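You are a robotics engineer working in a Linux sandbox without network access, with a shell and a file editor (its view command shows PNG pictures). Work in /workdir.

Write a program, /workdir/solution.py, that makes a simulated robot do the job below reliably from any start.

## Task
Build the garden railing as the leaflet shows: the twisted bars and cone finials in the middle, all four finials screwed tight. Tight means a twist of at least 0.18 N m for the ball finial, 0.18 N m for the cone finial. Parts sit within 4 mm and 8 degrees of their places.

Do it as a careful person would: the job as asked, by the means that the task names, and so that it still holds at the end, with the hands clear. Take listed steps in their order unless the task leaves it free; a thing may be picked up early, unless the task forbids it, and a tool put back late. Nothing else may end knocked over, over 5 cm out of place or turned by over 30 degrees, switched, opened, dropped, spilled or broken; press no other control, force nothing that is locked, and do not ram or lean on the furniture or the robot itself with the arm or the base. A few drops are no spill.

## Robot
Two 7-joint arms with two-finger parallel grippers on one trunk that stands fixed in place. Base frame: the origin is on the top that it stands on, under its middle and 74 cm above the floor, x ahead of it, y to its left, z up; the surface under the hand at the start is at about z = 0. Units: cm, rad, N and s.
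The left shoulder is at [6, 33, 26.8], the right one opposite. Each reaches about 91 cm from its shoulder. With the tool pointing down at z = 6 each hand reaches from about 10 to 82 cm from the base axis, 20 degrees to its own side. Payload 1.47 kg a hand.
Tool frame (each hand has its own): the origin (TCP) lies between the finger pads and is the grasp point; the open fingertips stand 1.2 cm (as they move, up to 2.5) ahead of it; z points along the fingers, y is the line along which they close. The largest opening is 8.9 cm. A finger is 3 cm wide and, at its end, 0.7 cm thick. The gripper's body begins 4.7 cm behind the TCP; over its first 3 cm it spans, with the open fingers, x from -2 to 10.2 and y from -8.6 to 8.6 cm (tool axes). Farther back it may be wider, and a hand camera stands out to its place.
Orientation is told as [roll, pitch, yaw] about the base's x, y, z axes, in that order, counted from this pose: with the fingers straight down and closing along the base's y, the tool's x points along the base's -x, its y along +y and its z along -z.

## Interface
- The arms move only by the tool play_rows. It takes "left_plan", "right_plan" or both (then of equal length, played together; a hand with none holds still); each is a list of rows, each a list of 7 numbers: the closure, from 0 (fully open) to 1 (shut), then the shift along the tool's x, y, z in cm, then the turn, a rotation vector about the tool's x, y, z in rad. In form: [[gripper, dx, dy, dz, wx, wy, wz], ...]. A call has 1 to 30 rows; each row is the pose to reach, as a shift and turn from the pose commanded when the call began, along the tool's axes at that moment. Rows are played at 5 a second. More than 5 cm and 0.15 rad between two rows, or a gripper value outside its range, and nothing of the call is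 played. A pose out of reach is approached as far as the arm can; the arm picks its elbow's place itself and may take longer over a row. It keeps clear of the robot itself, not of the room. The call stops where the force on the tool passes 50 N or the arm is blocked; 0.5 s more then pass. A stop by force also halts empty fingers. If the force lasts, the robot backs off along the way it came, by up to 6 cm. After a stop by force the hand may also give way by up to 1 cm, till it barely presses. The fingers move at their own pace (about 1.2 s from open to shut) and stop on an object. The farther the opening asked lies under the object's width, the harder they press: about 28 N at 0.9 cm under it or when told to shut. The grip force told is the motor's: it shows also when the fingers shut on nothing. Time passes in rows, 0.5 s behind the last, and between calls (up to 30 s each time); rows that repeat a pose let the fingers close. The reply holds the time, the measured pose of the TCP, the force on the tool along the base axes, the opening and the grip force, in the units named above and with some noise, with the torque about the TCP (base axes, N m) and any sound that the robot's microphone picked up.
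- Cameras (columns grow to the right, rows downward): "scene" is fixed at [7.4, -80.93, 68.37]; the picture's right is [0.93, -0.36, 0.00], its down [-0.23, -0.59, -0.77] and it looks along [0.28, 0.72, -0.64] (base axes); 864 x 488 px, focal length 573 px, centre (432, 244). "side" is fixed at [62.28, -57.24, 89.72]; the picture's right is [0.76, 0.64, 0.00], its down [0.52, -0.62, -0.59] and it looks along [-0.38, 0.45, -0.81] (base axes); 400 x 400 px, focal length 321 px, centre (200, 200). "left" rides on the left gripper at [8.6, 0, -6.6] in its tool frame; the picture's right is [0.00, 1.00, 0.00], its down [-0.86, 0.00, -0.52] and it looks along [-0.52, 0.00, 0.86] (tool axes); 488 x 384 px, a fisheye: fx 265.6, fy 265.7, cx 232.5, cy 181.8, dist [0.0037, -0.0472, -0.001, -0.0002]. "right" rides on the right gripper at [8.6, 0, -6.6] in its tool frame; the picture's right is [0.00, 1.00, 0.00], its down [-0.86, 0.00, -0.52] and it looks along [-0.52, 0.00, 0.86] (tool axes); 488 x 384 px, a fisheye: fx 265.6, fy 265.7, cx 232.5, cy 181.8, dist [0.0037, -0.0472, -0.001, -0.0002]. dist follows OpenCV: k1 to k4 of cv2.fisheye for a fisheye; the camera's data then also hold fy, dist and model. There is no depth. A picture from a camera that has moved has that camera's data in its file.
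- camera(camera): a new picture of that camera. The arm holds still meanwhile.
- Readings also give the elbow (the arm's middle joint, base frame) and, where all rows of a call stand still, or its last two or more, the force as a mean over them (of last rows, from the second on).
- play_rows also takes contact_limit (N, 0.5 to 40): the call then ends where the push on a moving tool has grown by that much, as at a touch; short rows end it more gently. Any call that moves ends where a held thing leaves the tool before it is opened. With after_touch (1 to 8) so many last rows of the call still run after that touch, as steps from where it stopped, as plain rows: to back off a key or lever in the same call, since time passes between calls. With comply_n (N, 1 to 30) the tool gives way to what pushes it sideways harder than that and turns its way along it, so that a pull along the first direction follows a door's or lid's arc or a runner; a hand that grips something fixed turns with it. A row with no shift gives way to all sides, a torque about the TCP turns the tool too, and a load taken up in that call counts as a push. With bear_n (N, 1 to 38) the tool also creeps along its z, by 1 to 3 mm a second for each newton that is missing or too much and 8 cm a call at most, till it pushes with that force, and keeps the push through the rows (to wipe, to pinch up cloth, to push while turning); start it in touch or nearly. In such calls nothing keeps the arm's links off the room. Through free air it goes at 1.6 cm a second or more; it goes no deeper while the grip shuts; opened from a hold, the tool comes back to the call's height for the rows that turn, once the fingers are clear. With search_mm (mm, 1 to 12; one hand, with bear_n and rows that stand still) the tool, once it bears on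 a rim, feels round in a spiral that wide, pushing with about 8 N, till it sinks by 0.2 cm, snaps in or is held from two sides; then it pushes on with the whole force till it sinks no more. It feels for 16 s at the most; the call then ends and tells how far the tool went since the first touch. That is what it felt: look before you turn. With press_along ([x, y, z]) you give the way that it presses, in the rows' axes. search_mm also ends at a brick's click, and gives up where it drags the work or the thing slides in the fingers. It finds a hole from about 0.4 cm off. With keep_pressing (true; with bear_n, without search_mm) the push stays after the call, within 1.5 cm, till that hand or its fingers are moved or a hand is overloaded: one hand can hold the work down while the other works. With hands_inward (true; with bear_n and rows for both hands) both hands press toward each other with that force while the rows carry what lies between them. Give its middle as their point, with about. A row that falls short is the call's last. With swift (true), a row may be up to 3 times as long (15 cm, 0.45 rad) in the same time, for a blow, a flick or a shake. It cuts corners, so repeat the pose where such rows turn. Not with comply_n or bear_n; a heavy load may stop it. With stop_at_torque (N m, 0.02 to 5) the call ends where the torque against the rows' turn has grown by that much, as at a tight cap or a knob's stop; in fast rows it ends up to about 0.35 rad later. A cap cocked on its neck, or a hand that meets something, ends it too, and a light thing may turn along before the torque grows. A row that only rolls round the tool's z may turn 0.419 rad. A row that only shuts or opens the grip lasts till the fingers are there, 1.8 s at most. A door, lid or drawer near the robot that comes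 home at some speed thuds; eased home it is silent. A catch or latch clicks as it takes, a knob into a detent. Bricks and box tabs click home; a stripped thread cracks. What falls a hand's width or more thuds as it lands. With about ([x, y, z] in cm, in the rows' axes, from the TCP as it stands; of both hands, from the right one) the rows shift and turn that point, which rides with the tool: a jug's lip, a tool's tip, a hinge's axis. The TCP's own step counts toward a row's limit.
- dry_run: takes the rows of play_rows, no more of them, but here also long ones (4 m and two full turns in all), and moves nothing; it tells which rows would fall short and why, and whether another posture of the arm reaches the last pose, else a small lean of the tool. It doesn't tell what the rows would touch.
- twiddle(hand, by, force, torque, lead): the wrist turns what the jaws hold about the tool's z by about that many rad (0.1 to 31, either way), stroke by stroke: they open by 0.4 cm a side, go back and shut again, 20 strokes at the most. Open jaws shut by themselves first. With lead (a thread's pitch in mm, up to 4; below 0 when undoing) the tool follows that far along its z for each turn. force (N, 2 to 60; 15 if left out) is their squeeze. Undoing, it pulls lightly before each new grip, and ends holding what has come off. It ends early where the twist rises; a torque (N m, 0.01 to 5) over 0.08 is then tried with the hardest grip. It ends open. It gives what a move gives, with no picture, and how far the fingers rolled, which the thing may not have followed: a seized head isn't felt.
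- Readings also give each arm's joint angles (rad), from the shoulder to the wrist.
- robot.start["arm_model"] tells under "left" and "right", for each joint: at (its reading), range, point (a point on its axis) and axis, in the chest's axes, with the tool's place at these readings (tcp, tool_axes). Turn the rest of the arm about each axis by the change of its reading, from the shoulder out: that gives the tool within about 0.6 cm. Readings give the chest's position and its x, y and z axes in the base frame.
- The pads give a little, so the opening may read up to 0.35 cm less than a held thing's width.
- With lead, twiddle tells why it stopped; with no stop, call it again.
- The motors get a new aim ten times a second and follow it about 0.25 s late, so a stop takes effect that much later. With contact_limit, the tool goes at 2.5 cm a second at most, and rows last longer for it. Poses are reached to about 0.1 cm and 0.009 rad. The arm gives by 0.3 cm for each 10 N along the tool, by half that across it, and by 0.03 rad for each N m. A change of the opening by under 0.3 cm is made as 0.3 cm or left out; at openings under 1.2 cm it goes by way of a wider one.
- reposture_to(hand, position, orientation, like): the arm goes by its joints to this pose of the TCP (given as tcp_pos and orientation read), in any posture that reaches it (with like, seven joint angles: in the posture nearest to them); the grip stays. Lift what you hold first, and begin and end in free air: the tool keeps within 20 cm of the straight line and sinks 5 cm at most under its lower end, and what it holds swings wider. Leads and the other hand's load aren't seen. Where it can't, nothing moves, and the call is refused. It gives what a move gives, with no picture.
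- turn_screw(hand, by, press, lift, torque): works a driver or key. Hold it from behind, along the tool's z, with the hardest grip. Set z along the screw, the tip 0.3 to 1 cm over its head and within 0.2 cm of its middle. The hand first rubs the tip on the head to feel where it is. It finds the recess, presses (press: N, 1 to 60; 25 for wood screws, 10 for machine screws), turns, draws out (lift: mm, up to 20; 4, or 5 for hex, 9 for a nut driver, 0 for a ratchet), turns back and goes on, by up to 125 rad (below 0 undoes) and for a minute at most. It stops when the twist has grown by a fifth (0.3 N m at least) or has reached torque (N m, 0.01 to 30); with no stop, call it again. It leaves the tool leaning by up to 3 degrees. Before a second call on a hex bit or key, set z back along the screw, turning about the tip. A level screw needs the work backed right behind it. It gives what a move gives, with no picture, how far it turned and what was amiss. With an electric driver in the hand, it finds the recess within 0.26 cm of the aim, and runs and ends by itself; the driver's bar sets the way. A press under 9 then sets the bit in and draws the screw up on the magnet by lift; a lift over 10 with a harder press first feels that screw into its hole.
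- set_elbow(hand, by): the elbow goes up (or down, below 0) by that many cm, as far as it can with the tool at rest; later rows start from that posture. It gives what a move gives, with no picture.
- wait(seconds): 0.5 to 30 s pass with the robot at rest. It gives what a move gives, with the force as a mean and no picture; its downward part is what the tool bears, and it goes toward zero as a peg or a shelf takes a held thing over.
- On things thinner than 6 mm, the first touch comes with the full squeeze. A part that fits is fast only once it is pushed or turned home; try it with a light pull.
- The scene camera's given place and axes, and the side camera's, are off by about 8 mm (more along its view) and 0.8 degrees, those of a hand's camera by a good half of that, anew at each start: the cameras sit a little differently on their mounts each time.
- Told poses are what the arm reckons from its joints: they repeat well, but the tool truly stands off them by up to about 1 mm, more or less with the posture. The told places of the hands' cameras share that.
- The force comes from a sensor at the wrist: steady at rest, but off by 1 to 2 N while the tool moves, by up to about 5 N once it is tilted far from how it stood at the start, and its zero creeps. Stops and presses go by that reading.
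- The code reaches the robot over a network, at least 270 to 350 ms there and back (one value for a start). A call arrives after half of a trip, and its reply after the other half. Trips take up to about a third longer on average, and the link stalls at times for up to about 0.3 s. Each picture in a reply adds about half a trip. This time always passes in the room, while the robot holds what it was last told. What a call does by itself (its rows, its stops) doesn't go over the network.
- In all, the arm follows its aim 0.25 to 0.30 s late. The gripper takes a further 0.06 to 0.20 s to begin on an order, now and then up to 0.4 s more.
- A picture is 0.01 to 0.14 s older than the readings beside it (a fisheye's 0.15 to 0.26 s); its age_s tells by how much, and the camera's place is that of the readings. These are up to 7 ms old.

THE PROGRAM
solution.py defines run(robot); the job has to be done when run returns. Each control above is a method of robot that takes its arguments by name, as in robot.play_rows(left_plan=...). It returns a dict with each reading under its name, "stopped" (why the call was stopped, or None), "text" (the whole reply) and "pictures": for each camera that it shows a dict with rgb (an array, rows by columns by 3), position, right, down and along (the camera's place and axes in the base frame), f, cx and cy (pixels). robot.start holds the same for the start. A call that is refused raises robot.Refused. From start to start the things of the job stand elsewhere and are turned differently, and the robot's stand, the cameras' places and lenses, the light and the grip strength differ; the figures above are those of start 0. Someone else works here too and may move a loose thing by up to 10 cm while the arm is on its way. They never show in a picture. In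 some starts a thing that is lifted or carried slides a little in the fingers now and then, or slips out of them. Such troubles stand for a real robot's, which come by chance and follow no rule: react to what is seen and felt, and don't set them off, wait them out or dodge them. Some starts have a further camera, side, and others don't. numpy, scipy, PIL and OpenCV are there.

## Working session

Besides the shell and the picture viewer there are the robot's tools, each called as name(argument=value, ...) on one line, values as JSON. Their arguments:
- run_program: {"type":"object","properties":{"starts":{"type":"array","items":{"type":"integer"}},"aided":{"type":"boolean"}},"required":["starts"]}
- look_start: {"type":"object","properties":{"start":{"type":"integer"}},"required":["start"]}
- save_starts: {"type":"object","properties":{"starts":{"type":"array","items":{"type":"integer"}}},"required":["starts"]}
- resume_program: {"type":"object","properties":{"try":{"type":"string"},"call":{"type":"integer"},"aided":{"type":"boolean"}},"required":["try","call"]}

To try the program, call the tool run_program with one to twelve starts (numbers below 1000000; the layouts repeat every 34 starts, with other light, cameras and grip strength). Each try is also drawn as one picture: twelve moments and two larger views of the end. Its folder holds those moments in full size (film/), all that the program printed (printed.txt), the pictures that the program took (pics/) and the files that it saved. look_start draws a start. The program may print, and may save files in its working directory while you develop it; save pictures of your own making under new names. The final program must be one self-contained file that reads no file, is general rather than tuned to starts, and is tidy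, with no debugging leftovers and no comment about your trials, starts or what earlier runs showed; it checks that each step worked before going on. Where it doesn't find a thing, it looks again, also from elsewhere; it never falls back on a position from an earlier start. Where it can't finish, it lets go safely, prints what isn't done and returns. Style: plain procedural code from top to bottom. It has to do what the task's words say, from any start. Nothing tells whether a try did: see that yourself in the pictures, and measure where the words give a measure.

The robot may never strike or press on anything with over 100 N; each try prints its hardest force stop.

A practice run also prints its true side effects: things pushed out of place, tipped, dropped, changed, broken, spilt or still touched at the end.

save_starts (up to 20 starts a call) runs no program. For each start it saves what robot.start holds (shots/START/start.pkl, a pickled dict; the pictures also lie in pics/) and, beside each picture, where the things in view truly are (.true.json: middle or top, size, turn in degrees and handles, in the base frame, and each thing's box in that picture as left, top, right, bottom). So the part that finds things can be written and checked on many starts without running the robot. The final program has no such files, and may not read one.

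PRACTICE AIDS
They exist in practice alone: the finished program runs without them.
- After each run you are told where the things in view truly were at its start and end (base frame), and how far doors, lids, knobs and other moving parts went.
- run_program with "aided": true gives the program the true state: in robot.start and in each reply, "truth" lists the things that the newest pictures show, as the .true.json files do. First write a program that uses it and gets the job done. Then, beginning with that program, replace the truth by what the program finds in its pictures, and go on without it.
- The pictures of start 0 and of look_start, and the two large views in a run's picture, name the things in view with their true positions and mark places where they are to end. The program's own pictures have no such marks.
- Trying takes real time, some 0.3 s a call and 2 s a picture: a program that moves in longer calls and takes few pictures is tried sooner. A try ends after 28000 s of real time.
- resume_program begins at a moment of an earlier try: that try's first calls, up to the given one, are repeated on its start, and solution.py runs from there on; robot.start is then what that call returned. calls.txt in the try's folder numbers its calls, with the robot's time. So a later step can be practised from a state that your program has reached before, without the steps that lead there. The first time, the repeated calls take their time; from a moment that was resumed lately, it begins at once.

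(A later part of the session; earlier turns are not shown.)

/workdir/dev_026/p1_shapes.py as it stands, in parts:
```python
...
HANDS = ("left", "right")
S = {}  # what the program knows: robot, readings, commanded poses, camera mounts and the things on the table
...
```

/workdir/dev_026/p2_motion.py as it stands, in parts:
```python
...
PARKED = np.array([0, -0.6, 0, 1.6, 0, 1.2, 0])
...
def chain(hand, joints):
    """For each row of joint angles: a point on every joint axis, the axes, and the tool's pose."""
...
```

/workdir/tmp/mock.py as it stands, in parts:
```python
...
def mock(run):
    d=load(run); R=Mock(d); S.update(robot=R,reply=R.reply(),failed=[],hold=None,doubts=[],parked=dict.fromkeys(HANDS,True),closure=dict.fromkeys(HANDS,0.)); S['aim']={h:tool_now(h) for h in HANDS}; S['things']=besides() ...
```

run_program(starts=[420,421,422,423,424,425,426,427,428,448])

```text
start 420: the program ran to its end; ended at 2659 s after 967 calls; force stops 0; side effects: none; picture: runs/026_start420/film.png
truly, at the start (base frame, cm): foot rail middle [26.3, -9.3, 2.3], turned 88.0 degrees; plain bar middle [43.2, 22.6, 10.3], turned -82.0 degrees; copper knuckle middle [8.9, -9.1, 1.5], turned 112.0 degrees; twisted bar middle [42.5, 27.6, 10.3], turned -82.0 degrees; copper knuckle middle [38.0, -2.0, 1.5], turned 11.0 degrees; twisted bar middle [43.9, 17.7, 10.3], turned -82.0 degrees; copper knuckle middle [25.0, -38.5, 1.5], turned 58.0 degrees; plain bar middle [44.6, 12.7, 10.3], turned -82.0 degrees; copper knuckle middle [14.5, -39.4, 1.5], turned 115.0 degrees; straight rail middle [46.2, -25.9, 1.6], turned -92.0 degrees; scrolled rail middle [50.6, -29.4, 2.8], turned -95.0 degrees; ball finial middle [19.6, 23.6, 2.0], turned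 -109.0 degrees; cone finial middle [22.5, 36.6, 1.2], turned -44.0 degrees; cone finial middle [13.8, 9.9, 1.2], turned -110.0 degrees; ball finial middle [33.2, 22.6, 2.0], turned -63.0 degrees; bar block middle [43.5, 20.2, 2.0], turned -82.0 degrees
truly, at the end (base frame, cm): foot rail middle [26.3, -9.3, 2.3], turned 88.0 degrees; plain bar middle [26.8, 2.7, 10.7], turned -5.0 degrees; copper knuckle middle [26.5, -5.3, 17.0], turned 19.0 degrees; twisted bar middle [26.2, -13.3, 10.7], turned 176.0 degrees; copper knuckle middle [25.9, -21.2, 17.0], turned 39.0 degrees; twisted bar middle [26.5, -5.3, 10.7], turned -4.0 degrees; copper knuckle middle [26.2, -13.3, 17.0], turned 176.0 degrees; plain bar middle [25.9, -21.3, 10.7], turned -4.0 degrees; copper knuckle middle [26.7, 2.7, 17.0], turned 53.0 degrees; straight rail middle [26.3, -9.4, 15.1], turned -92.0 degrees; scrolled rail middle [26.4, -9.3, 20.1], turned -92.0 degrees; ball finial middle [26.8, 2.7, 21.3], turned 174.0 degrees; cone finial middle [26.2, -13.3, 22.0], turned 153.0 degrees; cone finial middle [26.5, -5.3, 22.0], turned -176.0 degrees; ball finial middle [25.9, -21.3, 21.3], turned 79.0 degrees
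the knuckle is not where it was; looking again
The railing is built and all four finials are tight.

start 421: the program ran to its end; ended at 2780 s after 1005 calls; force stops 0; side effects: none; picture: runs/026_start421/film.png
truly, at the start (base frame, cm): foot rail middle [26.8, -5.9, 2.3], turned 176.0 degrees; plain bar middle [44.6, 17.9, 10.3], turned -127.0 degrees; copper knuckle middle [34.5, -58.3, 1.5], turned 179.0 degrees; twisted bar middle [47.6, 21.9, 10.3], turned -127.0 degrees; copper knuckle middle [13.9, -17.5, 1.5], turned 166.0 degrees; twisted bar middle [41.6, 14.0, 10.3], turned -127.0 degrees; copper knuckle middle [28.7, -19.5, 1.5], turned 87.0 degrees; plain bar middle [38.5, 10.0, 10.3], turned -127.0 degrees; copper knuckle middle [13.4, -22.8, 1.5], turned -55.0 degrees; straight rail middle [35.5, -36.9, 1.6], turned -113.0 degrees; scrolled rail middle [41.4, -39.5, 2.8], turned -113.0 degrees; ball finial middle [18.3, 10.2, 1.2], turned -3.0 degrees; cone finial middle [27.3, 40.0, 1.2], turned -83.0 degrees; cone finial middle [25.3, 19.4, 1.2], turned -165.0 degrees; ball finial middle [33.2, 31.2, 1.2], turned -78.0 degrees; bar block middle [43.1, 16.0, 2.0], turned -127.0 degrees
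truly, at the end (base frame, cm): foot rail middle [26.8, -5.9, 2.3], turned 176.0 degrees; plain bar middle [38.7, -6.8, 10.7], turned -97.0 degrees; copper knuckle middle [38.8, -6.8, 17.0], turned -95.0 degrees; twisted bar middle [30.8, -6.2, 10.7], turned -97.0 degrees; copper knuckle middle [22.7, -5.6, 17.0], turned 101.0 degrees; twisted bar middle [22.8, -5.6, 10.7], turned -97.0 degrees; copper knuckle middle [30.7, -6.2, 17.0], turned -159.0 degrees; plain bar middle [14.8, -4.9, 10.7], turned -97.0 degrees; copper knuckle middle [14.8, -5.0, 17.0], turned 32.0 degrees; straight rail middle [26.7, -5.9, 15.1], turned 175.0 degrees; scrolled rail middle [26.8, -5.9, 20.1], turned -5.0 degrees; ball finial middle [38.7, -6.8, 21.3], turned 58.0 degrees; cone finial middle [22.8, -5.6, 22.0], turned 122.0 degrees; cone finial middle [30.8, -6.2, 22.0], turned 123.0 degrees; ball finial middle [14.8, -4.9, 21.3], turned 39.0 degrees
the ball finial cannot be gripped as planned; looking again
The railing is built and all four finials are tight.

start 422: the program ran to its end; ended at 3258 s after 1205 calls; force stops 0; side effects: none; picture: runs/026_start422/film.png
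truly, at the start (base frame, cm): foot rail middle [36.8, -0.9, 2.3], turned -175.0 degrees; plain bar middle [37.2, 26.9, 10.3], turned -82.0 degrees; twisted bar middle [36.5, 31.8, 10.3], turned -82.0 degrees; copper knuckle middle [53.8, -31.1, 1.5], turned 115.0 degrees; twisted bar middle [37.9, 21.9, 10.3], turned -82.0 degrees; copper knuckle middle [15.6, -24.9, 1.5], turned 84.0 degrees; plain bar middle [38.5, 17.0, 10.3], turned -82.0 degrees; copper knuckle middle [24.9, -23.8, 1.5], turned 73.0 degrees; straight rail middle [29.9, -40.9, 1.6], turned -81.0 degrees; scrolled rail middle [36.2, -39.9, 2.8], turned -81.0 degrees; ball finial middle [15.8, 20.1, 1.2], turned -143.0 degrees; cone finial middle [24.7, 40.6, 1.2], turned -62.0 degrees; cone finial middle [15.9, 2.9, 1.2], turned 93.0 degrees; ball finial middle [19.4, 14.4, 2.0], turned -86.0 degrees; bar block middle [37.5, 24.4, 2.0], turned -82.0 degrees; railing leaflet middle [65.7, -6.3, 13.3], turned -89.0 degrees
truly, at the end (base frame, cm): foot rail middle [36.8, -0.9, 2.3], turned -175.0 degrees; plain bar middle [24.8, -1.9, 10.7], turned 92.0 degrees; copper knuckle middle [48.7, 0.1, 17.0], turned -131.0 degrees; twisted bar middle [32.8, -1.2, 10.7], turned 93.0 degrees; copper knuckle middle [24.8, -1.9, 17.0], turned 60.0 degrees; twisted bar middle [40.7, -0.5, 10.7], turned 93.0 degrees; copper knuckle middle [40.7, -0.5, 17.0], turned 87.0 degrees; plain bar middle [48.7, 0.1, 10.7], turned 92.0 degrees; copper knuckle middle [32.8, -1.2, 17.0], turned -103.0 degrees; straight rail middle [36.7, -0.9, 15.1], turned 5.0 degrees; scrolled rail middle [36.8, -0.9, 20.1], turned 5.0 degrees; ball finial middle [48.7, 0.1, 21.3], turned 137.0 degrees; cone finial middle [40.7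, -0.5, 22.0], turned -49.0 degrees; cone finial middle [32.8, -1.2, 22.0], turned -78.0 degrees; ball finial middle [24.8, -1.9, 21.3], turned 36.0 degrees
the part has left the fingers; looking again
the part has left the fingers; looking again
the part has left the fingers; looking again
the ball finial has left the fingers; looking again
the part has left the fingers; looking again
The railing is built and all four finials are tight.

start 423: the program ran to its end; ended at 2638 s after 969 calls; force stops 0; side effects: none; picture: runs/026_start423/film.png
truly, at the start (base frame, cm): foot rail middle [26.1, -6.7, 2.3], turned -13.0 degrees; plain bar middle [47.9, 24.9, 10.3], turned -100.0 degrees; copper knuckle middle [7.0, -20.6, 1.5], turned -65.0 degrees; twisted bar middle [48.8, 29.8, 10.3], turned -100.0 degrees; copper knuckle middle [31.5, -52.4, 1.5], turned -137.0 degrees; twisted bar middle [47.0, 20.0, 10.3], turned -100.0 degrees; copper knuckle middle [12.1, -46.7, 1.5], turned 58.0 degrees; plain bar middle [46.2, 15.1, 10.3], turned -100.0 degrees; copper knuckle middle [54.6, -40.4, 1.5], turned 59.0 degrees; straight rail middle [37.6, -37.4, 1.6], turned -85.0 degrees; scrolled rail middle [44.0, -36.8, 2.8], turned -85.0 degrees; ball finial middle [25.0, 11.7, 2.0], turned -73.0 degrees; cone finial middle [16.3, 30.6, 1.2], turned -140.0 degrees; cone finial middle [19.5, 9.5, 1.2], turned 0.0 degrees; ball finial middle [37.0, 26.5, 2.0], turned -58.0 degrees; bar block middle [47.5, 22.4, 2.0], turned -100.0 degrees
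truly, at the end (base frame, cm): foot rail middle [26.1, -6.7, 2.3], turned -13.0 degrees; plain bar middle [14.4, -4.0, 10.7], turned -106.0 degrees; copper knuckle middle [14.4, -4.0, 17.0], turned 102.0 degrees; twisted bar middle [30.0, -7.6, 10.7], turned -106.0 degrees; copper knuckle middle [30.0, -7.6, 17.0], turned 119.0 degrees; twisted bar middle [22.2, -5.8, 10.7], turned 74.0 degrees; copper knuckle middle [22.3, -5.8, 17.0], turned 135.0 degrees; plain bar middle [37.8, -9.4, 10.7], turned -106.0 degrees; copper knuckle middle [37.8, -9.4, 17.0], turned -45.0 degrees; straight rail middle [26.0, -6.6, 15.1], turned -13.0 degrees; scrolled rail middle [26.1, -6.6, 20.1], turned 167.0 degrees; ball finial middle [14.4, -4.0, 21.3], turned 86.0 degrees; cone finial middle [22.2, -5.8, 22.0], turned 82.0 degrees; cone finial middle [30.0, -7.6, 22.0], turned 111.0 degrees; ball finial middle [37.8, -9.4, 21.3], turned 76.0 degrees
the cone finial is not where it was; looking again
The railing is built and all four finials are tight.

start 424: the program ran to its end; ended at 2425 s after 903 calls; force stops 0; side effects: none; picture: runs/026_start424/film.png
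truly, at the start (base frame, cm): foot rail middle [26.2, -12.2, 2.3], turned 0.0 degrees; plain bar middle [45.0, 17.0, 10.3], turned -106.0 degrees; copper knuckle middle [21.5, -55.6, 1.5], turned -63.0 degrees; twisted bar middle [46.3, 21.8, 10.3], turned -106.0 degrees; copper knuckle middle [56.4, -48.7, 1.5], turned -175.0 degrees; twisted bar middle [43.6, 12.2, 10.3], turned -106.0 degrees; copper knuckle middle [26.8, -29.3, 1.5], turned 174.0 degrees; plain bar middle [42.2, 7.4, 10.3], turned -106.0 degrees; copper knuckle middle [22.0, -69.1, 1.5], turned -20.0 degrees; straight rail middle [43.6, -39.4, 1.6], turned -94.0 degrees; scrolled rail middle [34.2, -54.5, 1.6], turned -92.0 degrees; ball finial middle [30.2, 1.1, 1.2], turned -59.0 degrees; cone finial middle [13.3, 9.1, 1.2], turned -2.0 degrees; cone finial middle [16.0, 2.3, 1.2], turned -64.0 degrees; ball finial middle [26.7, 20.7, 1.2], turned -8.0 degrees; rail rest middle [46.8, -39.6, 0.6], turned -94.0 degrees
truly, at the end (base frame, cm): foot rail middle [26.2, -12.2, 2.3], turned 0.0 degrees; plain bar middle [14.2, -12.2, 10.7], turned -92.0 degrees; copper knuckle middle [30.2, -12.2, 17.0], turned 177.0 degrees; twisted bar middle [22.2, -12.2, 10.7], turned -92.0 degrees; copper knuckle middle [22.3, -12.2, 17.0], turned 66.0 degrees; twisted bar middle [30.2, -12.3, 10.7], turned -92.0 degrees; copper knuckle middle [38.3, -12.3, 17.0], turned -36.0 degrees; plain bar middle [38.2, -12.3, 10.7], turned -3.0 degrees; copper knuckle middle [14.3, -12.2, 17.0], turned 11.0 degrees; straight rail middle [26.3, -12.2, 15.1], turned 180.0 degrees; scrolled rail middle [26.2, -12.2, 20.1], turned 180.0 degrees; ball finial middle [14.2, -12.2, 21.3], turned -85.0 degrees; cone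 finial middle [22.2, -12.2, 22.0], turned 7.0 degrees; cone finial middle [30.2, -12.2, 22.0], turned -53.0 degrees; ball finial middle [38.2, -12.3, 21.3], turned 154.0 degrees
The railing is built and all four finials are tight.

start 425: the program ran to its end; ended at 2556 s after 878 calls; force stops 0; side effects: none; picture: runs/026_start425/film.png
truly, at the start (base frame, cm): foot rail middle [42.0, 15.6, 2.3], turned -171.0 degrees; plain bar middle [75.2, -15.9, 10.3], turned 167.0 degrees; copper knuckle middle [36.6, -20.6, 1.5], turned 91.0 degrees; twisted bar middle [80.1, -17.0, 10.3], turned 167.0 degrees; copper knuckle middle [6.7, -13.7, 1.5], turned 164.0 degrees; twisted bar middle [70.4, -14.8, 10.3], turned 167.0 degrees; copper knuckle middle [18.4, 7.5, 1.5], turned -84.0 degrees; plain bar middle [65.5, -13.6, 10.3], turned 167.0 degrees; copper knuckle middle [8.9, 0.6, 1.5], turned -150.0 degrees; straight rail middle [24.0, -8.2, 1.6], turned 171.0 degrees; scrolled rail middle [6.7, 16.6, 1.6], turned 18.0 degrees; ball finial middle [51.5, -9.7, 1.2], turned -162.0 degrees; cone finial middle [75.2, 14.8, 2.8], turned -169.0 degrees; cone finial middle [57.2, -1.5, 1.2], turned 144.0 degrees; ball finial middle [75.0, 3.4, 2.0], turned -171.0 degrees; railing leaflet middle [41.5, -36.6, 13.3], turned -180.0 degrees
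truly, at the end (base frame, cm): foot rail middle [42.0, 15.6, 2.3], turned -171.0 degrees; plain bar middle [53.9, 17.6, 10.7], turned -83.0 degrees; copper knuckle middle [30.2, 13.7, 17.0], turned -80.0 degrees; twisted bar middle [46.0, 16.3, 10.7], turned -83.0 degrees; copper knuckle middle [53.9, 17.6, 17.0], turned -36.0 degrees; twisted bar middle [38.1, 15.0, 10.7], turned -83.0 degrees; copper knuckle middle [38.0, 14.9, 17.0], turned 16.0 degrees; plain bar middle [30.2, 13.7, 10.7], turned 97.0 degrees; copper knuckle middle [45.9, 16.3, 17.0], turned 39.0 degrees; straight rail middle [42.0, 15.6, 15.1], turned -171.0 degrees; scrolled rail middle [42.0, 15.6, 20.1], turned -171.0 degrees; ball finial middle [30.2, 13.7, 21.3], turned -24.0 degrees; cone finial middle [38.1, 15.0, 22.0], turned 5.0 degrees; cone finial middle [46.0, 16.3, 22.0], turned 104.0 degrees; ball finial middle [53.9, 17.6, 21.3], turned 46.0 degrees
The railing is built and all four finials are tight.

start 426: the program ran to its end; ended at 2434 s after 928 calls; force stops 0; side effects: none; picture: runs/026_start426/film.png
truly, at the start (base frame, cm): foot rail middle [21.8, -6.9, 2.3], turned -89.0 degrees; plain bar middle [38.3, 15.8, 10.3], turned -104.0 degrees; copper knuckle middle [33.5, -19.3, 1.5], turned -5.0 degrees; twisted bar middle [39.5, 20.7, 10.3], turned -104.0 degrees; copper knuckle middle [17.5, -27.4, 1.5], turned -147.0 degrees; twisted bar middle [37.2, 11.0, 10.3], turned -104.0 degrees; copper knuckle middle [54.4, -30.3, 1.5], turned -175.0 degrees; plain bar middle [36.0, 6.1, 10.3], turned -104.0 degrees; copper knuckle middle [29.2, -49.0, 1.5], turned -132.0 degrees; straight rail middle [39.2, -34.9, 1.6], turned -87.0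 degrees; scrolled rail middle [45.6, -34.6, 2.8], turned -87.0 degrees; ball finial middle [13.0, 18.8, 1.2], turned 11.0 degrees; cone finial middle [37.8, 37.5, 2.8], turned -57.0 degrees; cone finial middle [23.4, 12.3, 2.8], turned -101.0 degrees; ball finial middle [30.9, 32.2, 1.2], turned -106.0 degrees; rail rest middle [42.4, -34.8, 0.6], turned -87.0 degrees
truly, at the end (base frame, cm): foot rail middle [21.8, -7.0, 2.3], turned -89.0 degrees; plain bar middle [21.9, -18.9, 10.7], turned 178.0 degrees; copper knuckle middle [21.8, -11.0, 17.0], turned -96.0 degrees; twisted bar middle [21.8, -10.9, 10.7], turned 179.0 degrees; copper knuckle middle [21.6, 5.1, 17.0], turned 155.0 degrees; twisted bar middle [21.7, -2.9, 10.7], turned 178.0 degrees; copper knuckle middle [21.9, -18.9, 17.0], turned 40.0 degrees; plain bar middle [21.6, 5.0, 10.7], turned -92.0 degrees; copper knuckle middle [21.7, -2.9, 17.0], turned 18.0 degrees; straight rail middle [21.8, -7.0, 15.1], turned -89.0 degrees; scrolled rail middle [21.7, -6.9, 20.1], turned 91.0 degrees; ball finial middle [21.9, -18.9, 21.3], turned 80.0 degrees; cone finial middle [21.8, -10.9, 22.0], turned 42.0 degrees; cone finial middle [21.7, -2.9, 22.0], turned -157.0 degrees; ball finial middle [21.6, 5.0, 21.3], turned 59.0 degrees
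The railing is built and all four finials are tight.

start 427: the program ran to its end; ended at 2440 s after 826 calls; force stops 0; side effects: none; picture: runs/026_start427/film.png
truly, at the start (base frame, cm): foot rail middle [31.4, -1.7, 2.3], turned 159.0 degrees; plain bar middle [40.5, 28.6, 10.3], turned -102.0 degrees; copper knuckle middle [6.5, -50.1, 1.5], turned -151.0 degrees; twisted bar middle [41.6, 33.5, 10.3], turned -102.0 degrees; copper knuckle middle [29.6, -44.5, 1.5], turned 0.0 degrees; twisted bar middle [39.5, 23.7, 10.3], turned -102.0 degrees; copper knuckle middle [25.6, -24.1, 1.5], turned 25.0 degrees; plain bar middle [38.5, 18.8, 10.3], turned -102.0 degrees; copper knuckle middle [24.2, -36.0, 1.5], turned 150.0 degrees; straight rail middle [42.4, -36.0, 1.6], turned -80.0 degrees; scrolled rail middle [51.3, -43.0, 2.8], turned 92.0 degrees; ball finial middle [11.2, 16.9, 1.2], turned 10.0 degrees; cone finial middle [16.9, 24.6, 2.8], turned -88.0 degrees; cone finial middle [23.1, 14.9, 2.8], turned -68.0 degrees; ball finial middle [22.1, 30.6, 2.0], turned -75.0 degrees; rail rest middle [45.5, -35.4, 0.6], turned -80.0 degrees
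truly, at the end (base frame, cm): foot rail middle [31.4, -1.7, 2.3], turned 159.0 degrees; plain bar middle [20.1, 2.6, 10.7], turned 67.0 degrees; copper knuckle middle [20.1, 2.5, 17.0], turned 98.0 degrees; twisted bar middle [35.1, -3.1, 10.7], turned -113.0 degrees; copper knuckle middle [42.6, -6.0, 17.0], turned 69.0 degrees; twisted bar middle [27.6, -0.3, 10.7], turned 67.0 degrees; copper knuckle middle [35.1, -3.1, 17.0], turned 5.0 degrees; plain bar middle [42.6, -6.0, 10.7], turned 67.0 degrees; copper knuckle middle [27.6, -0.3, 17.0], turned 99.0 degrees; straight rail middle [31.3, -1.7, 15.1], turned 159.0 degrees; scrolled rail middle [31.4, -1.7, 20.1], turned 159.0 degrees; ball finial middle [20.1, 2.6, 21.3], turned -51.0 degrees; cone finial middle [27.6, -0.3, 22.0], turned 135.0 degrees; cone finial middle [35.1, -3.1, 22.0], turned -24.0 degrees; ball finial middle [42.6, -5.9, 21.3], turned 111.0 degrees
The railing is built and all four finials are tight.

start 428: the program ran to its end; ended at 2432 s after 846 calls; force stops 0; side effects: none; picture: runs/026_start428/film.png
truly, at the start (base frame, cm): foot rail middle [26.8, -9.3, 2.3], turned -90.0 degrees; plain bar middle [44.6, 27.6, 10.3], turned -80.0 degrees; copper knuckle middle [32.6, -57.0, 1.5], turned -169.0 degrees; twisted bar middle [43.7, 32.5, 10.3], turned -80.0 degrees; copper knuckle middle [51.4, -8.4, 1.5], turned 64.0 degrees; twisted bar middle [45.4, 22.6, 10.3], turned -80.0 degrees; copper knuckle middle [9.2, -20.5, 1.5], turned 86.0 degrees; plain bar middle [46.3, 17.7, 10.3], turned -80.0 degrees; copper knuckle middle [22.3, -33.3, 1.5], turned 90.0 degrees; straight rail middle [39.2, -28.6, 1.6], turned -84.0 degrees; scrolled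 rail middle [43.1, -4.2, 1.6], turned 97.0 degrees; ball finial middle [19.7, 18.8, 2.0], turned -70.0 degrees; cone finial middle [32.3, 21.4, 2.8], turned -68.0 degrees; cone finial middle [31.6, 10.4, 1.2], turned 100.0 degrees; ball finial middle [35.9, 31.3, 1.2], turned -93.0 degrees; bar block middle [45.0, 25.1, 2.0], turned -80.0 degrees
truly, at the end (base frame, cm): foot rail middle [26.8, -9.3, 2.3], turned -90.0 degrees; plain bar middle [26.8, -21.3, 10.7], turned 178.0 degrees; copper knuckle middle [26.8, -13.4, 17.0], turned 73.0 degrees; twisted bar middle [26.8, -5.3, 10.7], turned -2.0 degrees; copper knuckle middle [26.8, -21.4, 17.0], turned 152.0 degrees; twisted bar middle [26.8, -13.3, 10.7], turned 178.0 degrees; copper knuckle middle [26.8, 2.7, 17.0], turned 86.0 degrees; plain bar middle [26.9, 2.7, 10.7], turned -3.0 degrees; copper knuckle middle [26.9, -5.4, 17.0], turned 0.0 degrees; straight rail middle [26.8, -9.3, 15.1], turned -90.0 degrees; scrolled rail middle [26.8, -9.4, 20.1], turned -90.0 degrees; ball finial middle [26.8, -21.3, 21.3], turned -175.0 degrees; cone finial middle [26.8, -13.3, 22.0], turned -29.0 degrees; cone finial middle [26.8, -5.3, 22.0], turned -22.0 degrees; ball finial middle [26.9, 2.7, 21.3], turned -152.0 degrees
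The railing is built and all four finials are tight.

start 448: the program crashed; ended at 1190 s after 553 calls; force stops 0; side effects: none; picture: runs/026_start448/film.png
truly, at the start (base frame, cm): foot rail middle [28.5, -17.0, 2.3], turned -90.0 degrees; plain bar middle [42.0, 3.5, 10.3], turned -81.0 degrees; copper knuckle middle [14.2, -15.6, 1.5], turned 166.0 degrees; twisted bar middle [41.3, 8.4, 10.3], turned -81.0 degrees; copper knuckle middle [15.9, -51.8, 1.5], turned -156.0 degrees; twisted bar middle [42.8, -1.5, 10.3], turned -81.0 degrees; copper knuckle middle [33.8, -38.3, 1.5], turned -55.0 degrees; plain bar middle [43.6, -6.4, 10.3], turned -81.0 degrees; copper knuckle middle [16.5, -38.8, 1.5], turned 83.0 degrees; straight rail middle [39.5, -42.1, 1.6], turned -86.0 degrees; scrolled rail middle [48.3, -31.2, 2.0], turned 97.0 degrees; ball finial middle [28.4, 11.2, 2.0], turned -79.0 degrees; cone finial middle [13.2, 23.4, 1.2], turned -26.0 degrees; cone finial middle [14.0, 0.6, 1.2], turned -5.0 degrees; ball finial middle [25.4, 5.6, 1.2], turned 148.0 degrees; rail rest middle [42.6, -41.9, 0.6], turned -86.0 degrees
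truly, at the end (base frame, cm): foot rail middle [28.5, -17.0, 2.3], turned -90.0 degrees; plain bar middle [28.5, -5.0, 10.7], turned 180.0 degrees; copper knuckle middle [28.5, -12.9, 17.0], turned -165.0 degrees; twisted bar middle [28.5, -21.0, 10.7], turned 0.0 degrees; copper knuckle middle [28.4, -21.0, 17.0], turned -7.0 degrees; twisted bar middle [28.5, -13.0, 10.7], turned 0.0 degrees; copper knuckle middle [28.5, -29.1, 17.0], turned 155.0 degrees; plain bar middle [28.5, -29.1, 10.7], turned 0.0 degrees; copper knuckle middle [28.5, -4.9, 17.0], turned -161.0 degrees; straight rail middle [28.5, -17.1, 15.1], turned -90.0 degrees; scrolled rail middle [28.5, -17.1, 20.1], turned 90.0 degrees; ball finial middle [28.4, 11.2, 2.0], turned -79.0 degrees; cone finial middle [13.2, 23.4, 1.2], turned -26.0 degrees; cone finial middle [14.0, 0.6, 1.2], turned -5.0 degrees; ball finial middle [25.4, 5.6, 1.2], turned 148.0 degrees
the scrolled rail cannot be gripped as planned; looking again
the scrolled rail cannot be gripped as planned; looking again
Traceback (most recent call last):
  File "solution.py", line 2625, in run
    build_in(*todo[0])
    ~~~~~~~~^^^^^^^^^^
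  File "solution.py", line 2592, in build_in
    hold, S["leeway"] = take(thing, plan), 0.0
                        ~~~~^^^^^^^^^^^^^
  File "solution.py", line 2001, in take
    employ(hand)
    ~~~~~~^^^^^^
  File "solution.py", line 686, in employ
    park(other(hand))
    ~~~~^^^^^^^^^^^^^
  File "solution.py", line 682, in park
    S["parked"][hand] = travel(hand, {"path": chain(hand, joints[None])[2], "joints": joints})
                        ~~~~~~^^^^^^^^^^^^^^^^^^^^^^^^^^^^^^^^^^^^^^^^^^^^^^^^^^^^^^^^^^^^^^^^
  File "solution.py", line 644, in travel
    way = next(filter(None, ways), None)
  File "solution.py", line 643, in <genexpr>
    ways = (route(hand, option["joints"], goal, load, attempt > 0, stray) for stray in (0, 6, 12))
            ~~~~~^^^^^^^^^^^^^^^^^^^^^^^^^^^^^^^^^^^^^^^^^^^^^^^^^^^^^^^^
  File "solution.py", line 595, in route
    ups = hoists(hand, joints_now(hand), start, heights, spheres, boxes, stray)
  File "solution.py", line 559, in hoists
    passed, good = follow(hand, np.tile(posture, (len(tops), 1)), np.tile(tool, (len(tops), 1, 1)), tops, 12)
                   ~~~~~~^^^^^^^^^^^^^^^^^^^^^^^^^^^^^^^^^^^^^^^^^^^^^^^^^^^^^^^^^^^^^^^^^^^^^^^^^^^^^^^^^^^^
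  File "solution.py", line 321, in follow
    spin = turn_vector(starts[:, :3, :3].transpose(0, 2, 1) @ goals[:, :3, :3])
                                                              ~~~~~^^^^^^^^^^^
IndexError: too many indices for array: array is 1-dimensional, but 3 were indexed
```

```bash
cd /workdir; ls runs/026_start448 | head; tail -30 runs/026_start448/calls.txt | cut -c1-260; cat tmp/calls.py | head -30; cat tmp/mock.py
```

```text
calls.txt
film
film.png
pics
printed.txt
solution.py
523 1109.3 s camera
524 1111.4 s play_rows
525 1113.1 s play_rows
526 1115.1 s play_rows
527 1117.2 s play_rows
528 1119.0 s play_rows
529 1121.9 s reposture_to
530 1124.8 s reposture_to
531 1125.2 s dry_run
532 1126.3 s play_rows
533 1127.8 s wait
534 1128.2 s camera
535 1131.7 s play_rows
536 1133.0 s wait
537 1133.4 s camera
538 1136.0 s play_rows
539 1138.9 s play_rows
540 1141.1 s play_rows
541 1145.1 s play_rows
542 1146.4 s wait
543 1146.9 s camera
544 1149.9 s play_rows
545 1151.4 s play_rows
546 1153.1 s play_rows
547 1156.0 s reposture_to
548 1156.4 s camera
549 1176.8 s play_rows
550 1181.3 s reposture_to
551 1184.9 s reposture_to
552 1189.4 s reposture_to
import pickle,sys
d=pickle.load(open(f'/workdir/runs/{sys.argv[1]}/data.pkl','rb')); h={'l':'left','r':'right'}[sys.argv[2]]
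for l in d['log']:
    if float(sys.argv[3])<=l.get('clock',0)<=float(sys.argv[4]) and h+'_tcp_pos' in l:
        a=l['args']; n=len(a.get(h+'_plan',[]))
        print(l['clock'],l['call'][:6],n or '',l[h+'_tcp_pos'],l[h+'_orientation'],'F',l[h+'_contact_force'],'T',l[h+'_wrist_torque'],l[h+'_finger_gap'],l[h+'_finger_force'],l.get('heard',''),(l['stopped'] or '')[:70])
exec(open('/workdir/tmp/env.py').read())
class Mock:
    class Refused(Exception): pass
    def __init__(s,d):
        s.q={h:PARKED.astype(float).copy() for h in HANDS}; s.gap={h:OPEN for h in HANDS}; s.t=0; s.width=0; s.floor=lambda h,tool:False; s.d=d; s.calls=[]
        s.cmd={h:chain(h,s.q[h][None])[2][0] for h in HANDS}; s.torque=False
    def reply(s,stopped=None,**k):
        s.t+=1; r={'clock':s.t,'stopped':stopped,'text':'every row is in reach','pictures':{}}
        for h in HANDS:
            T=chain(h,s.q[h][None])[2][0]
            r.update({h+'_tcp_pos':T[:3,3].round(2).tolist(),h+'_orientation':Rotation.from_matrix(T[:3,:3]@DOWNWARD).as_euler('xyz').round(3).tolist(),h+'_joint angles':s.q[h].tolist(),
              h+'_finger_gap':s.gap[h],h+'_contact_force':[0,0,0],h+'_wrist_torque':[0,0,.3*bool(stopped and 'torque' in stopped)]})
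        return r|k
    def play_rows(s,**k):
        h='left' if 'left_plan' in k else 'right'; rows=k[h+'_plan']; assert 1<=len(rows)<=30; base=s.cmd[h]; last=np.eye(4); s.calls.append('rows')
        import json; json.dumps(k)
        for r in rows:
            step=pose(r[1:4],turn(r[4:7])); dd,aa=apart(last,step); assert dd<5 and aa<.15,(dd,aa); last=step; assert 0<=r[0]<=1
            s.gap[h]=max(OPEN*(1-r[0]),s.width)
            if 'contact_limit' in k and s.floor(h,base@step) and (base@step)[2,3]<s.cmd[h][2,3]-.01: return s.reply('the force on the tool changed')
            q,ok=solve(h,s.q[h][None],(base@step)[None],8); s.q[h]=q[0]; s.cmd[h]=base@step
        return s.reply('torque grew' if 'stop_at_torque' in k and s.torque else None)
    def reposture_to(s,hand,position,orientation,like):
        s.q[hand]=np.array(like); s.cmd[hand]=chain(hand,s.q[hand][None])[2][0]; s.calls.append('swing'); return s.reply()
    def dry_run(s,**k): return s.reply()
    def wait(s,seconds): return s.reply()
    def twiddle(s,**k): s.calls.append('twiddle'); s.torque=True; return s.reply('twist' if s.calls.count('twiddle')%3==0 else None)
    def camera(s,camera):
        p=s.d['pics'][0]; eye=chain(camera,s.q[camera][None])[2][0]@LENS
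        return s.reply(pictures={camera:dict({k:p[k] for k in('f','fy','cx','cy','dist')},rgb=rgb_of(p),position=eye[:3,3],right=eye[:3,0],down=eye[:3,1],along=eye[:3,2])})
def mock(run):
    d=load(run); R=Mock(d); S.update(robot=R,reply=R.reply(),failed=[],hold=None,doubts=[],parked=dict.fromkeys(HANDS,True),closure=dict.fromkeys(HANDS,0.)); S['aim']={h:tool_now(h) for h in HANDS}; S['things']=besides(); LOG.clear(); return R
```

View /workdir/runs/026_start448/film.png

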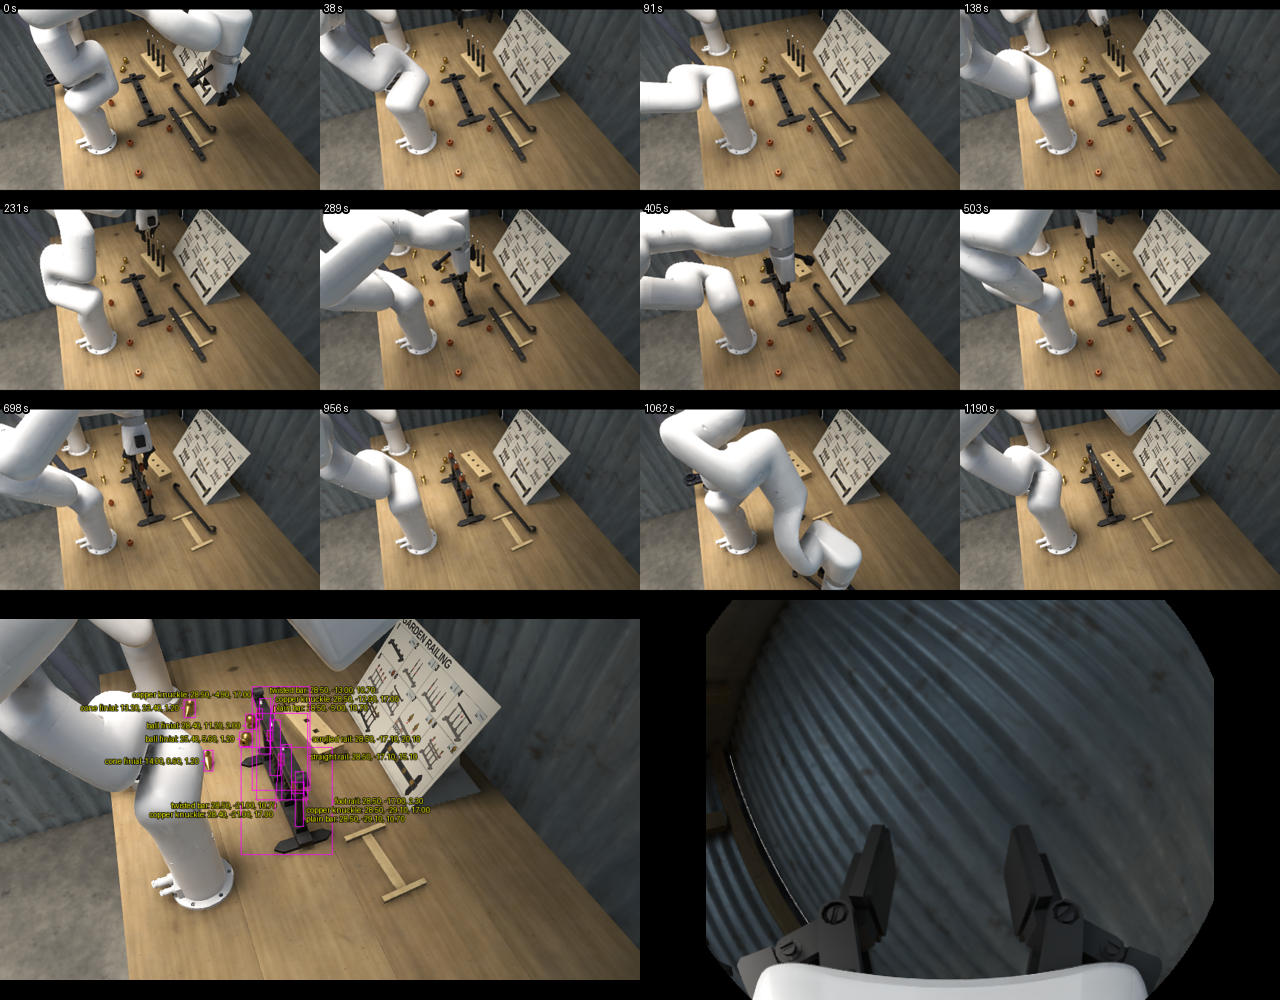

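```bash
cd /workdir; cat > solution.py <<'E'
import pickle
def run(robot):
    s = robot.start
    print(s["text"][:1500])
    for k, v in s.items():
        if k not in ("text", "pictures", "arm_model"):
            print(k, v)
E
ls runs/026_start448/pics | tail -5; cat runs/026_start448/pics/$(ls runs/026_start448/pics | grep json | tail -1) 2>/dev/null | head -50
cat > tmp/v1.py <<'E'
exec(open('/workdir/tmp/mock.py').read())
R=mock('025_start414')
for h in HANDS: print(chain(h,PARKED[None])[2][0].round(2), S['arm'][h]['range'].round(2).tolist())
E
python3 tmp/v1.py
```

```text
588_right.png
594_right.json
594_right.png
599_right.json
599_right.png
{"position": [41.58, -24.22, 34.2], "right": [-0.478, -0.8784, 0.001], "down": [-0.5854, 0.3194, 0.7453], "along": [-0.6549, 0.3555, -0.6668], "f": 265.6, "cx": 232.5, "cy": 181.8, "fy": 265.7, "dist": [0.0037, -0.0472, -0.001, -0.0002], "model": "fisheye", "age_s": 0.236}[[ 0.59 -0.    0.81 42.85]
 [-0.   -1.    0.   32.98]
 [ 0.81 -0.   -0.59 70.59]
 [ 0.    0.    0.    1.  ]] [[-3.05, 3.05], [-2.02, 2.06], [-3.05, 3.05], [-0.05, 3.16], [-3.05, 3.05], [-1.66, 3.11], [-3.05, 3.05]]
[[  0.59  -0.     0.81  42.86]
 [ -0.    -1.    -0.   -33.02]
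 [  0.81  -0.    -0.59  70.61]
 [  0.     0.     0.     1.  ]] [[-3.05, 3.05], [-2.02, 2.06], [-3.05, 3.05], [-0.05, 3.16], [-3.05, 3.05], [-1.66, 3.11], [-3.05, 3.05]]
```

resume_program(try="026_start448", call=552)

```text
start 448: the program ran to its end; ended at 1189 s after 0 calls; force stops 0; side effects: none; picture: runs/027_start448/film.png
truly, at the start (base frame, cm): foot rail middle [28.5, -17.0, 2.3], turned -90.0 degrees; plain bar middle [42.0, 3.5, 10.3], turned -81.0 degrees; copper knuckle middle [14.2, -15.6, 1.5], turned 166.0 degrees; twisted bar middle [41.3, 8.4, 10.3], turned -81.0 degrees; copper knuckle middle [15.9, -51.8, 1.5], turned -156.0 degrees; twisted bar middle [42.8, -1.5, 10.3], turned -81.0 degrees; copper knuckle middle [33.8, -38.3, 1.5], turned -55.0 degrees; plain bar middle [43.6, -6.4, 10.3], turned -81.0 degrees; copper knuckle middle [16.5, -38.8, 1.5], turned 83.0 degrees; straight rail middle [39.5, -42.1, 1.6], turned -86.0 degrees; scrolled rail middle [48.3, -31.2, 2.0], turned 97.0 degrees; ball finial middle [28.4, 11.2, 2.0], turned -79.0 degrees; cone finial middle [13.2, 23.4, 1.2], turned -26.0 degrees; cone finial middle [14.0, 0.6, 1.2], turned -5.0 degrees; ball finial middle [25.4, 5.6, 1.2], turned 148.0 degrees; rail rest middle [42.6, -41.9, 0.6], turned -86.0 degrees
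truly, at the end (base frame, cm): foot rail middle [28.5, -17.0, 2.3], turned -90.0 degrees; plain bar middle [28.5, -5.0, 10.7], turned 180.0 degrees; copper knuckle middle [28.5, -12.9, 17.0], turned -165.0 degrees; twisted bar middle [28.5, -21.0, 10.7], turned 0.0 degrees; copper knuckle middle [28.4, -21.0, 17.0], turned -7.0 degrees; twisted bar middle [28.5, -13.0, 10.7], turned 0.0 degrees; copper knuckle middle [28.5, -29.1, 17.0], turned 155.0 degrees; plain bar middle [28.5, -29.1, 10.7], turned 0.0 degrees; copper knuckle middle [28.5, -4.9, 17.0], turned -161.0 degrees; straight rail middle [28.5, -17.1, 15.1], turned -90.0 degrees; scrolled rail middle [28.5, -17.1, 20.1], turned 90.0 degrees; ball finial middle [28.4, 11.2, 2.0], turned -79.0 degrees; cone finial middle [13.2, 23.4, 1.2], turned -26.0 degrees; cone finial middle [14.0, 0.6, 1.2], turned -5.0 degrees; ball finial middle [25.4, 5.6, 1.2], turned 148.0 degrees
clock: 1188.5
left_tcp_pos: [42.9, 32.89, 70.56]
left_orientation: [0.501, 0.834, -2.506]
left_contact_force: [0.2, -0.2, 0.5]
left_wrist_torque: [0.02, 0.07, 0.0]
left_finger_gap: 8.88
left_finger_force: 0.1
left_joint angles: [-0.002, -0.6, 0.003, 1.6, 0.002, 1.199, 0.41]
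left_elbow: [-6.19, 33.02, 53.99]
right_tcp_pos: [53.03, -35.42, 64.32]
right_orientation: [-2.299, 0.571, 1.173]
right_contact_force: [1.7, 1.5, -1.2]
right_wrist_torque: [0.25, -0.35, -0.15]
right_finger_gap: 5.16
right_finger_force: 0.0
right_joint angles: [-0.295, -0.623, 0.154, 2.33, 2.951, 0.77, -1.944]
right_elbow: [-6.11, -28.5, 53.6]
chest position: [-0.01, 0.01, 26.81]
chest axes: [[1.0, 0.0, 0.0], [0.0, 1.0, 0.0], [0.0, 0.0, 1.0]]
stopped None
clock 1188.5
left_tcp_pos [42.9, 32.89, 70.56]
left_orientation [0.501, 0.834, -2.506]
left_contact_force [0.2, -0.2, 0.5]
left_wrist_torque [0.02, 0.07, 0.0]
left_finger_gap 8.88
left_finger_force 0.1
left_joint angles [-0.002, -0.6, 0.003, 1.6, 0.002, 1.199, 0.41]
left_elbow [-6.19, 33.02, 53.99]
right_tcp_pos [53.03, -35.42, 64.32]
right_orientation [-2.299, 0.571, 1.173]
right_contact_force [1.7, 1.5, -1.2]
right_wrist_torque [0.25, -0.35, -0.15]
right_finger_gap 5.16
right_finger_force 0.0
right_joint angles [-0.295, -0.623, 0.154, 2.33, 2.951, 0.77, -1.944]
right_elbow [-6.11, -28.5, 53.6]
chest position [-0.01, 0.01, 26.81]
chest axes [[1.0, 0.0, 0.0], [0.0, 1.0, 0.0], [0.0, 0.0, 1.0]]
```

```bash
cd /workdir; cat tmp/ed.py; cat dev/hooks.py; cat dev/e11.py; grep -h -c "detour [12]" runs/0[12]*/log.txt | sort | uniq -c; grep -l "parked .* False" runs/0[12]*/log.txt; grep "refused" runs/02*/log.txt | head
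```

```text
def sub(p, pairs):
    s=open(p).read()
    for a,b in pairs:
        assert s.count(a)==1,(p,a,s.count(a))
        s=s.replace(a,b)
    open(p,'w').write(s)
def between(p,a,b,new):
    s=open(p).read(); i=s.index(a); j=s.index(b,i); open(p,'w').write(s[:i]+new+s[j:])
P1,P2,P3,P4,P5=['/workdir/dev/'+n for n in ('p1_shapes.py','p2_motion.py','p3_vision.py','p4_find.py','p5_steps.py')]


# DEV-BEGIN
import pickle, time
DEV = {"log": [], "pics": [], "t0": time.time(), "label": ""}
np.set_printoptions(precision=3, suppress=True, linewidth=200)
def debug(*a):
    with open("log.txt", "a") as f: print(f"[{S['reply']['clock']:.0f} p{len(DEV['pics'])}]", *a, file=f)
class Spy:
    def __init__(s, r): s.r = r; s.Refused = r.Refused; s.start = r.start
    def __getattr__(s, n):
        def f(**k):
            try: rep = getattr(s.r, n)(**k)
            except s.Refused as e:
                DEV["log"].append({"call": n, "args": k, "refused": str(e)}); raise
            DEV["log"].append({a: b for a, b in rep.items() if a != "pictures"} | {"call": n, "args": k})
            if "truth" in rep: DEV["truth"] = rep["truth"]
            if n == "camera" and len(DEV["pics"]) % 20 == 19: dev_save(False)
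            return rep
        return f
_look = look
def look(hand):
    v = _look(hand)
    DEV["pics"].append({k: x for k, x in v.items() if k not in ("image", "free", "rgb", "tints")} | {"joints": {h: joints_now(h) for h in HANDS}, "mount": S["mount"][hand].copy(), "label": DEV["label"], "call": len(DEV["log"]), "truth": DEV.get("truth")})
    return v
def debug_move(hand, r, short):
    if short or (r["stopped"] and "force on the tool changed" not in r["stopped"]) or "sound" in r["text"] or "heard" in r["text"]: say("MOVE", hand)
def say(tag,h):
    r=S['reply']; debug(tag,r[h+'_tcp_pos'],r[h+'_orientation'],'F',r[h+'_contact_force'],'gap',r[h+'_finger_gap'],*[l[:150] for l in r['text'].split('\n') if not l.startswith(('clock','left_','right_','chest')) and 'force on the tool changed' not in l and 'allow a turn' not in l])
def tr(name, near):
    T=[t for t in DEV.get('truth') or [] if name in t['name']]
    if T:
        t=min(T,key=lambda t:norm(np.array(t['centre'])-near)); debug('   TRUE',t['name'],t['centre'],t['foot_top_z'],t['yaw'],t['tilt'])
def dev_count():
    DEV["n"] = DEV.get("n", 0) + 1
    if DEV["n"] > 14: raise Stuck("dev limit")
def label(t): DEV["label"] = t
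def dev_save(end=True):
    pickle.dump({"log": DEV["log"], "pics": DEV["pics"], "start": {k: v for k, v in S["robot"].start.items() if k != "pictures"}, "S": {k: v for k, v in S.items() if k not in ("robot", "views")}}, open("data.pkl", "wb"))
    if end: print("real time", round(time.time() - DEV["t0"]), "cpu", round(time.process_time()), "MB", __import__("resource").getrusage(0).ru_maxrss // 1024)
# DEV-END


# ---- experiment: practise bars that lie on the table
import os
_put, _take = put, take
LAID = set()
def put(hold, x):
    if x in LAID or "stowed" not in hold["thing"] or x == -4 and os.getcwd()[-1] in "13579" or x == 4 and os.getcwd()[-1] in "02468":
        return _put(hold, x)
    LAID.add(x)
    options = []
    for frame, cost in free_places({"kind": hold["kind"], "pose": foot()}, tipped(hold["kind"], np.pi / 2))[::3]:
        way = frame[:3, 2]
        for spin in spins(4):
            tool = pose(frame[:3, 3] * (1, 1, 0) + 0.5 * UP, turn((0, 0, heading(way))) @ turn((0, 0.25, 0)) @ turn((0, 0, spin))) @ inverse(hold["held"])
            if abs(tool[:3, 1] @ way) < 0.3:
                options.append({"path": [raised(tool, 9), tool], "cost": cost + 3 * np.random.rand()})
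    option = carry(hold, options)
    slide(hold["hand"], option["path"][-1], step=1, contact_limit=5)
    debug("DROP", hold["kind"])
    set_gap(hold["hand"], 3); pause(2); slide(hold["hand"], raised(S["aim"][hold["hand"]], 9)); set_gap(hold["hand"], 0)
    check_hold()
def take(thing, plan):
    if time.time() - DEV["t0"] > 3000 or thing["kind"] not in BARS: raise Stuck("dev time")
    return _take(thing, plan)
     94 0
     18 1
      7 2
      5 3
runs/013_start140/log.txt
runs/014_start136/log.txt
runs/014_start137/log.txt
runs/015_start0/log.txt
runs/020_start260/log.txt:[1616 p118] refused [ 1.1  0.5 -0.   1.8  0.1  1.4  0.1] [ 1.   0.9 -0.5  1.4 -0.1  1.9  2.6]
runs/020_start260/log.txt:[2204 p156] refused [ 0.5  0.7  0.3  0.7 -0.2  1.   1. ] [ 0.8  1.  -0.   1.1  0.5  0.7  2.1]
runs/020_start260/log.txt:[2279 p167] refused [ 0.   0.7  0.   1.6 -0.8  0.7 -1.6] [ 0.3  0.8  0.   1.6 -0.7  1.7  2.6]
runs/020_start261/log.txt:[915 p87] refused [1.  0.2 0.  2.1 0.1 1.4 0.2] [ 0.5  0.9 -0.5  1.4 -0.1  2.   2.6]
runs/020_start261/log.txt:[2146 p125] refused [1.  0.1 0.1 2.4 0.8 0.8 0.9] [ 0.9  0.6 -0.   1.9  0.7  1.5 -2.6]
runs/020_start265/log.txt:[1901 p142] refused [0.4 0.2 0.  2.2 0.7 0.9 1. ] [ 0.2  0.4 -0.   2.1  1.1  1.4 -2.5]
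runs/020_start266/log.txt:[1053 p102] refused [ 0.5  0.2  0.   2.3 -0.   1.3 -0. ] [-1.4  0.2  1.2  2.7  1.1  1.  -2.7]
runs/020_start266/log.txt:[1572 p124] refused [-0.4 -0.   0.2  1.2 -0.6  2.  -1.6] [ 0.   0.6 -0.6  0.7 -0.9  2.8  1.8]
runs/020_start267/log.txt:[1114 p104] refused [0.8 0.4 0.  2.1 1.  0.5 1.4] [ 0.6  0.7 -0.   1.8  1.3  1.2 -2.4]
runs/020_start268/log.txt:[905 p73] refused [ 1.3  0.2  0.1  2.3 -0.8  0.3  1.3] [ 1.4  0.   0.   2.8 -0.  -0.2  0. ]
```

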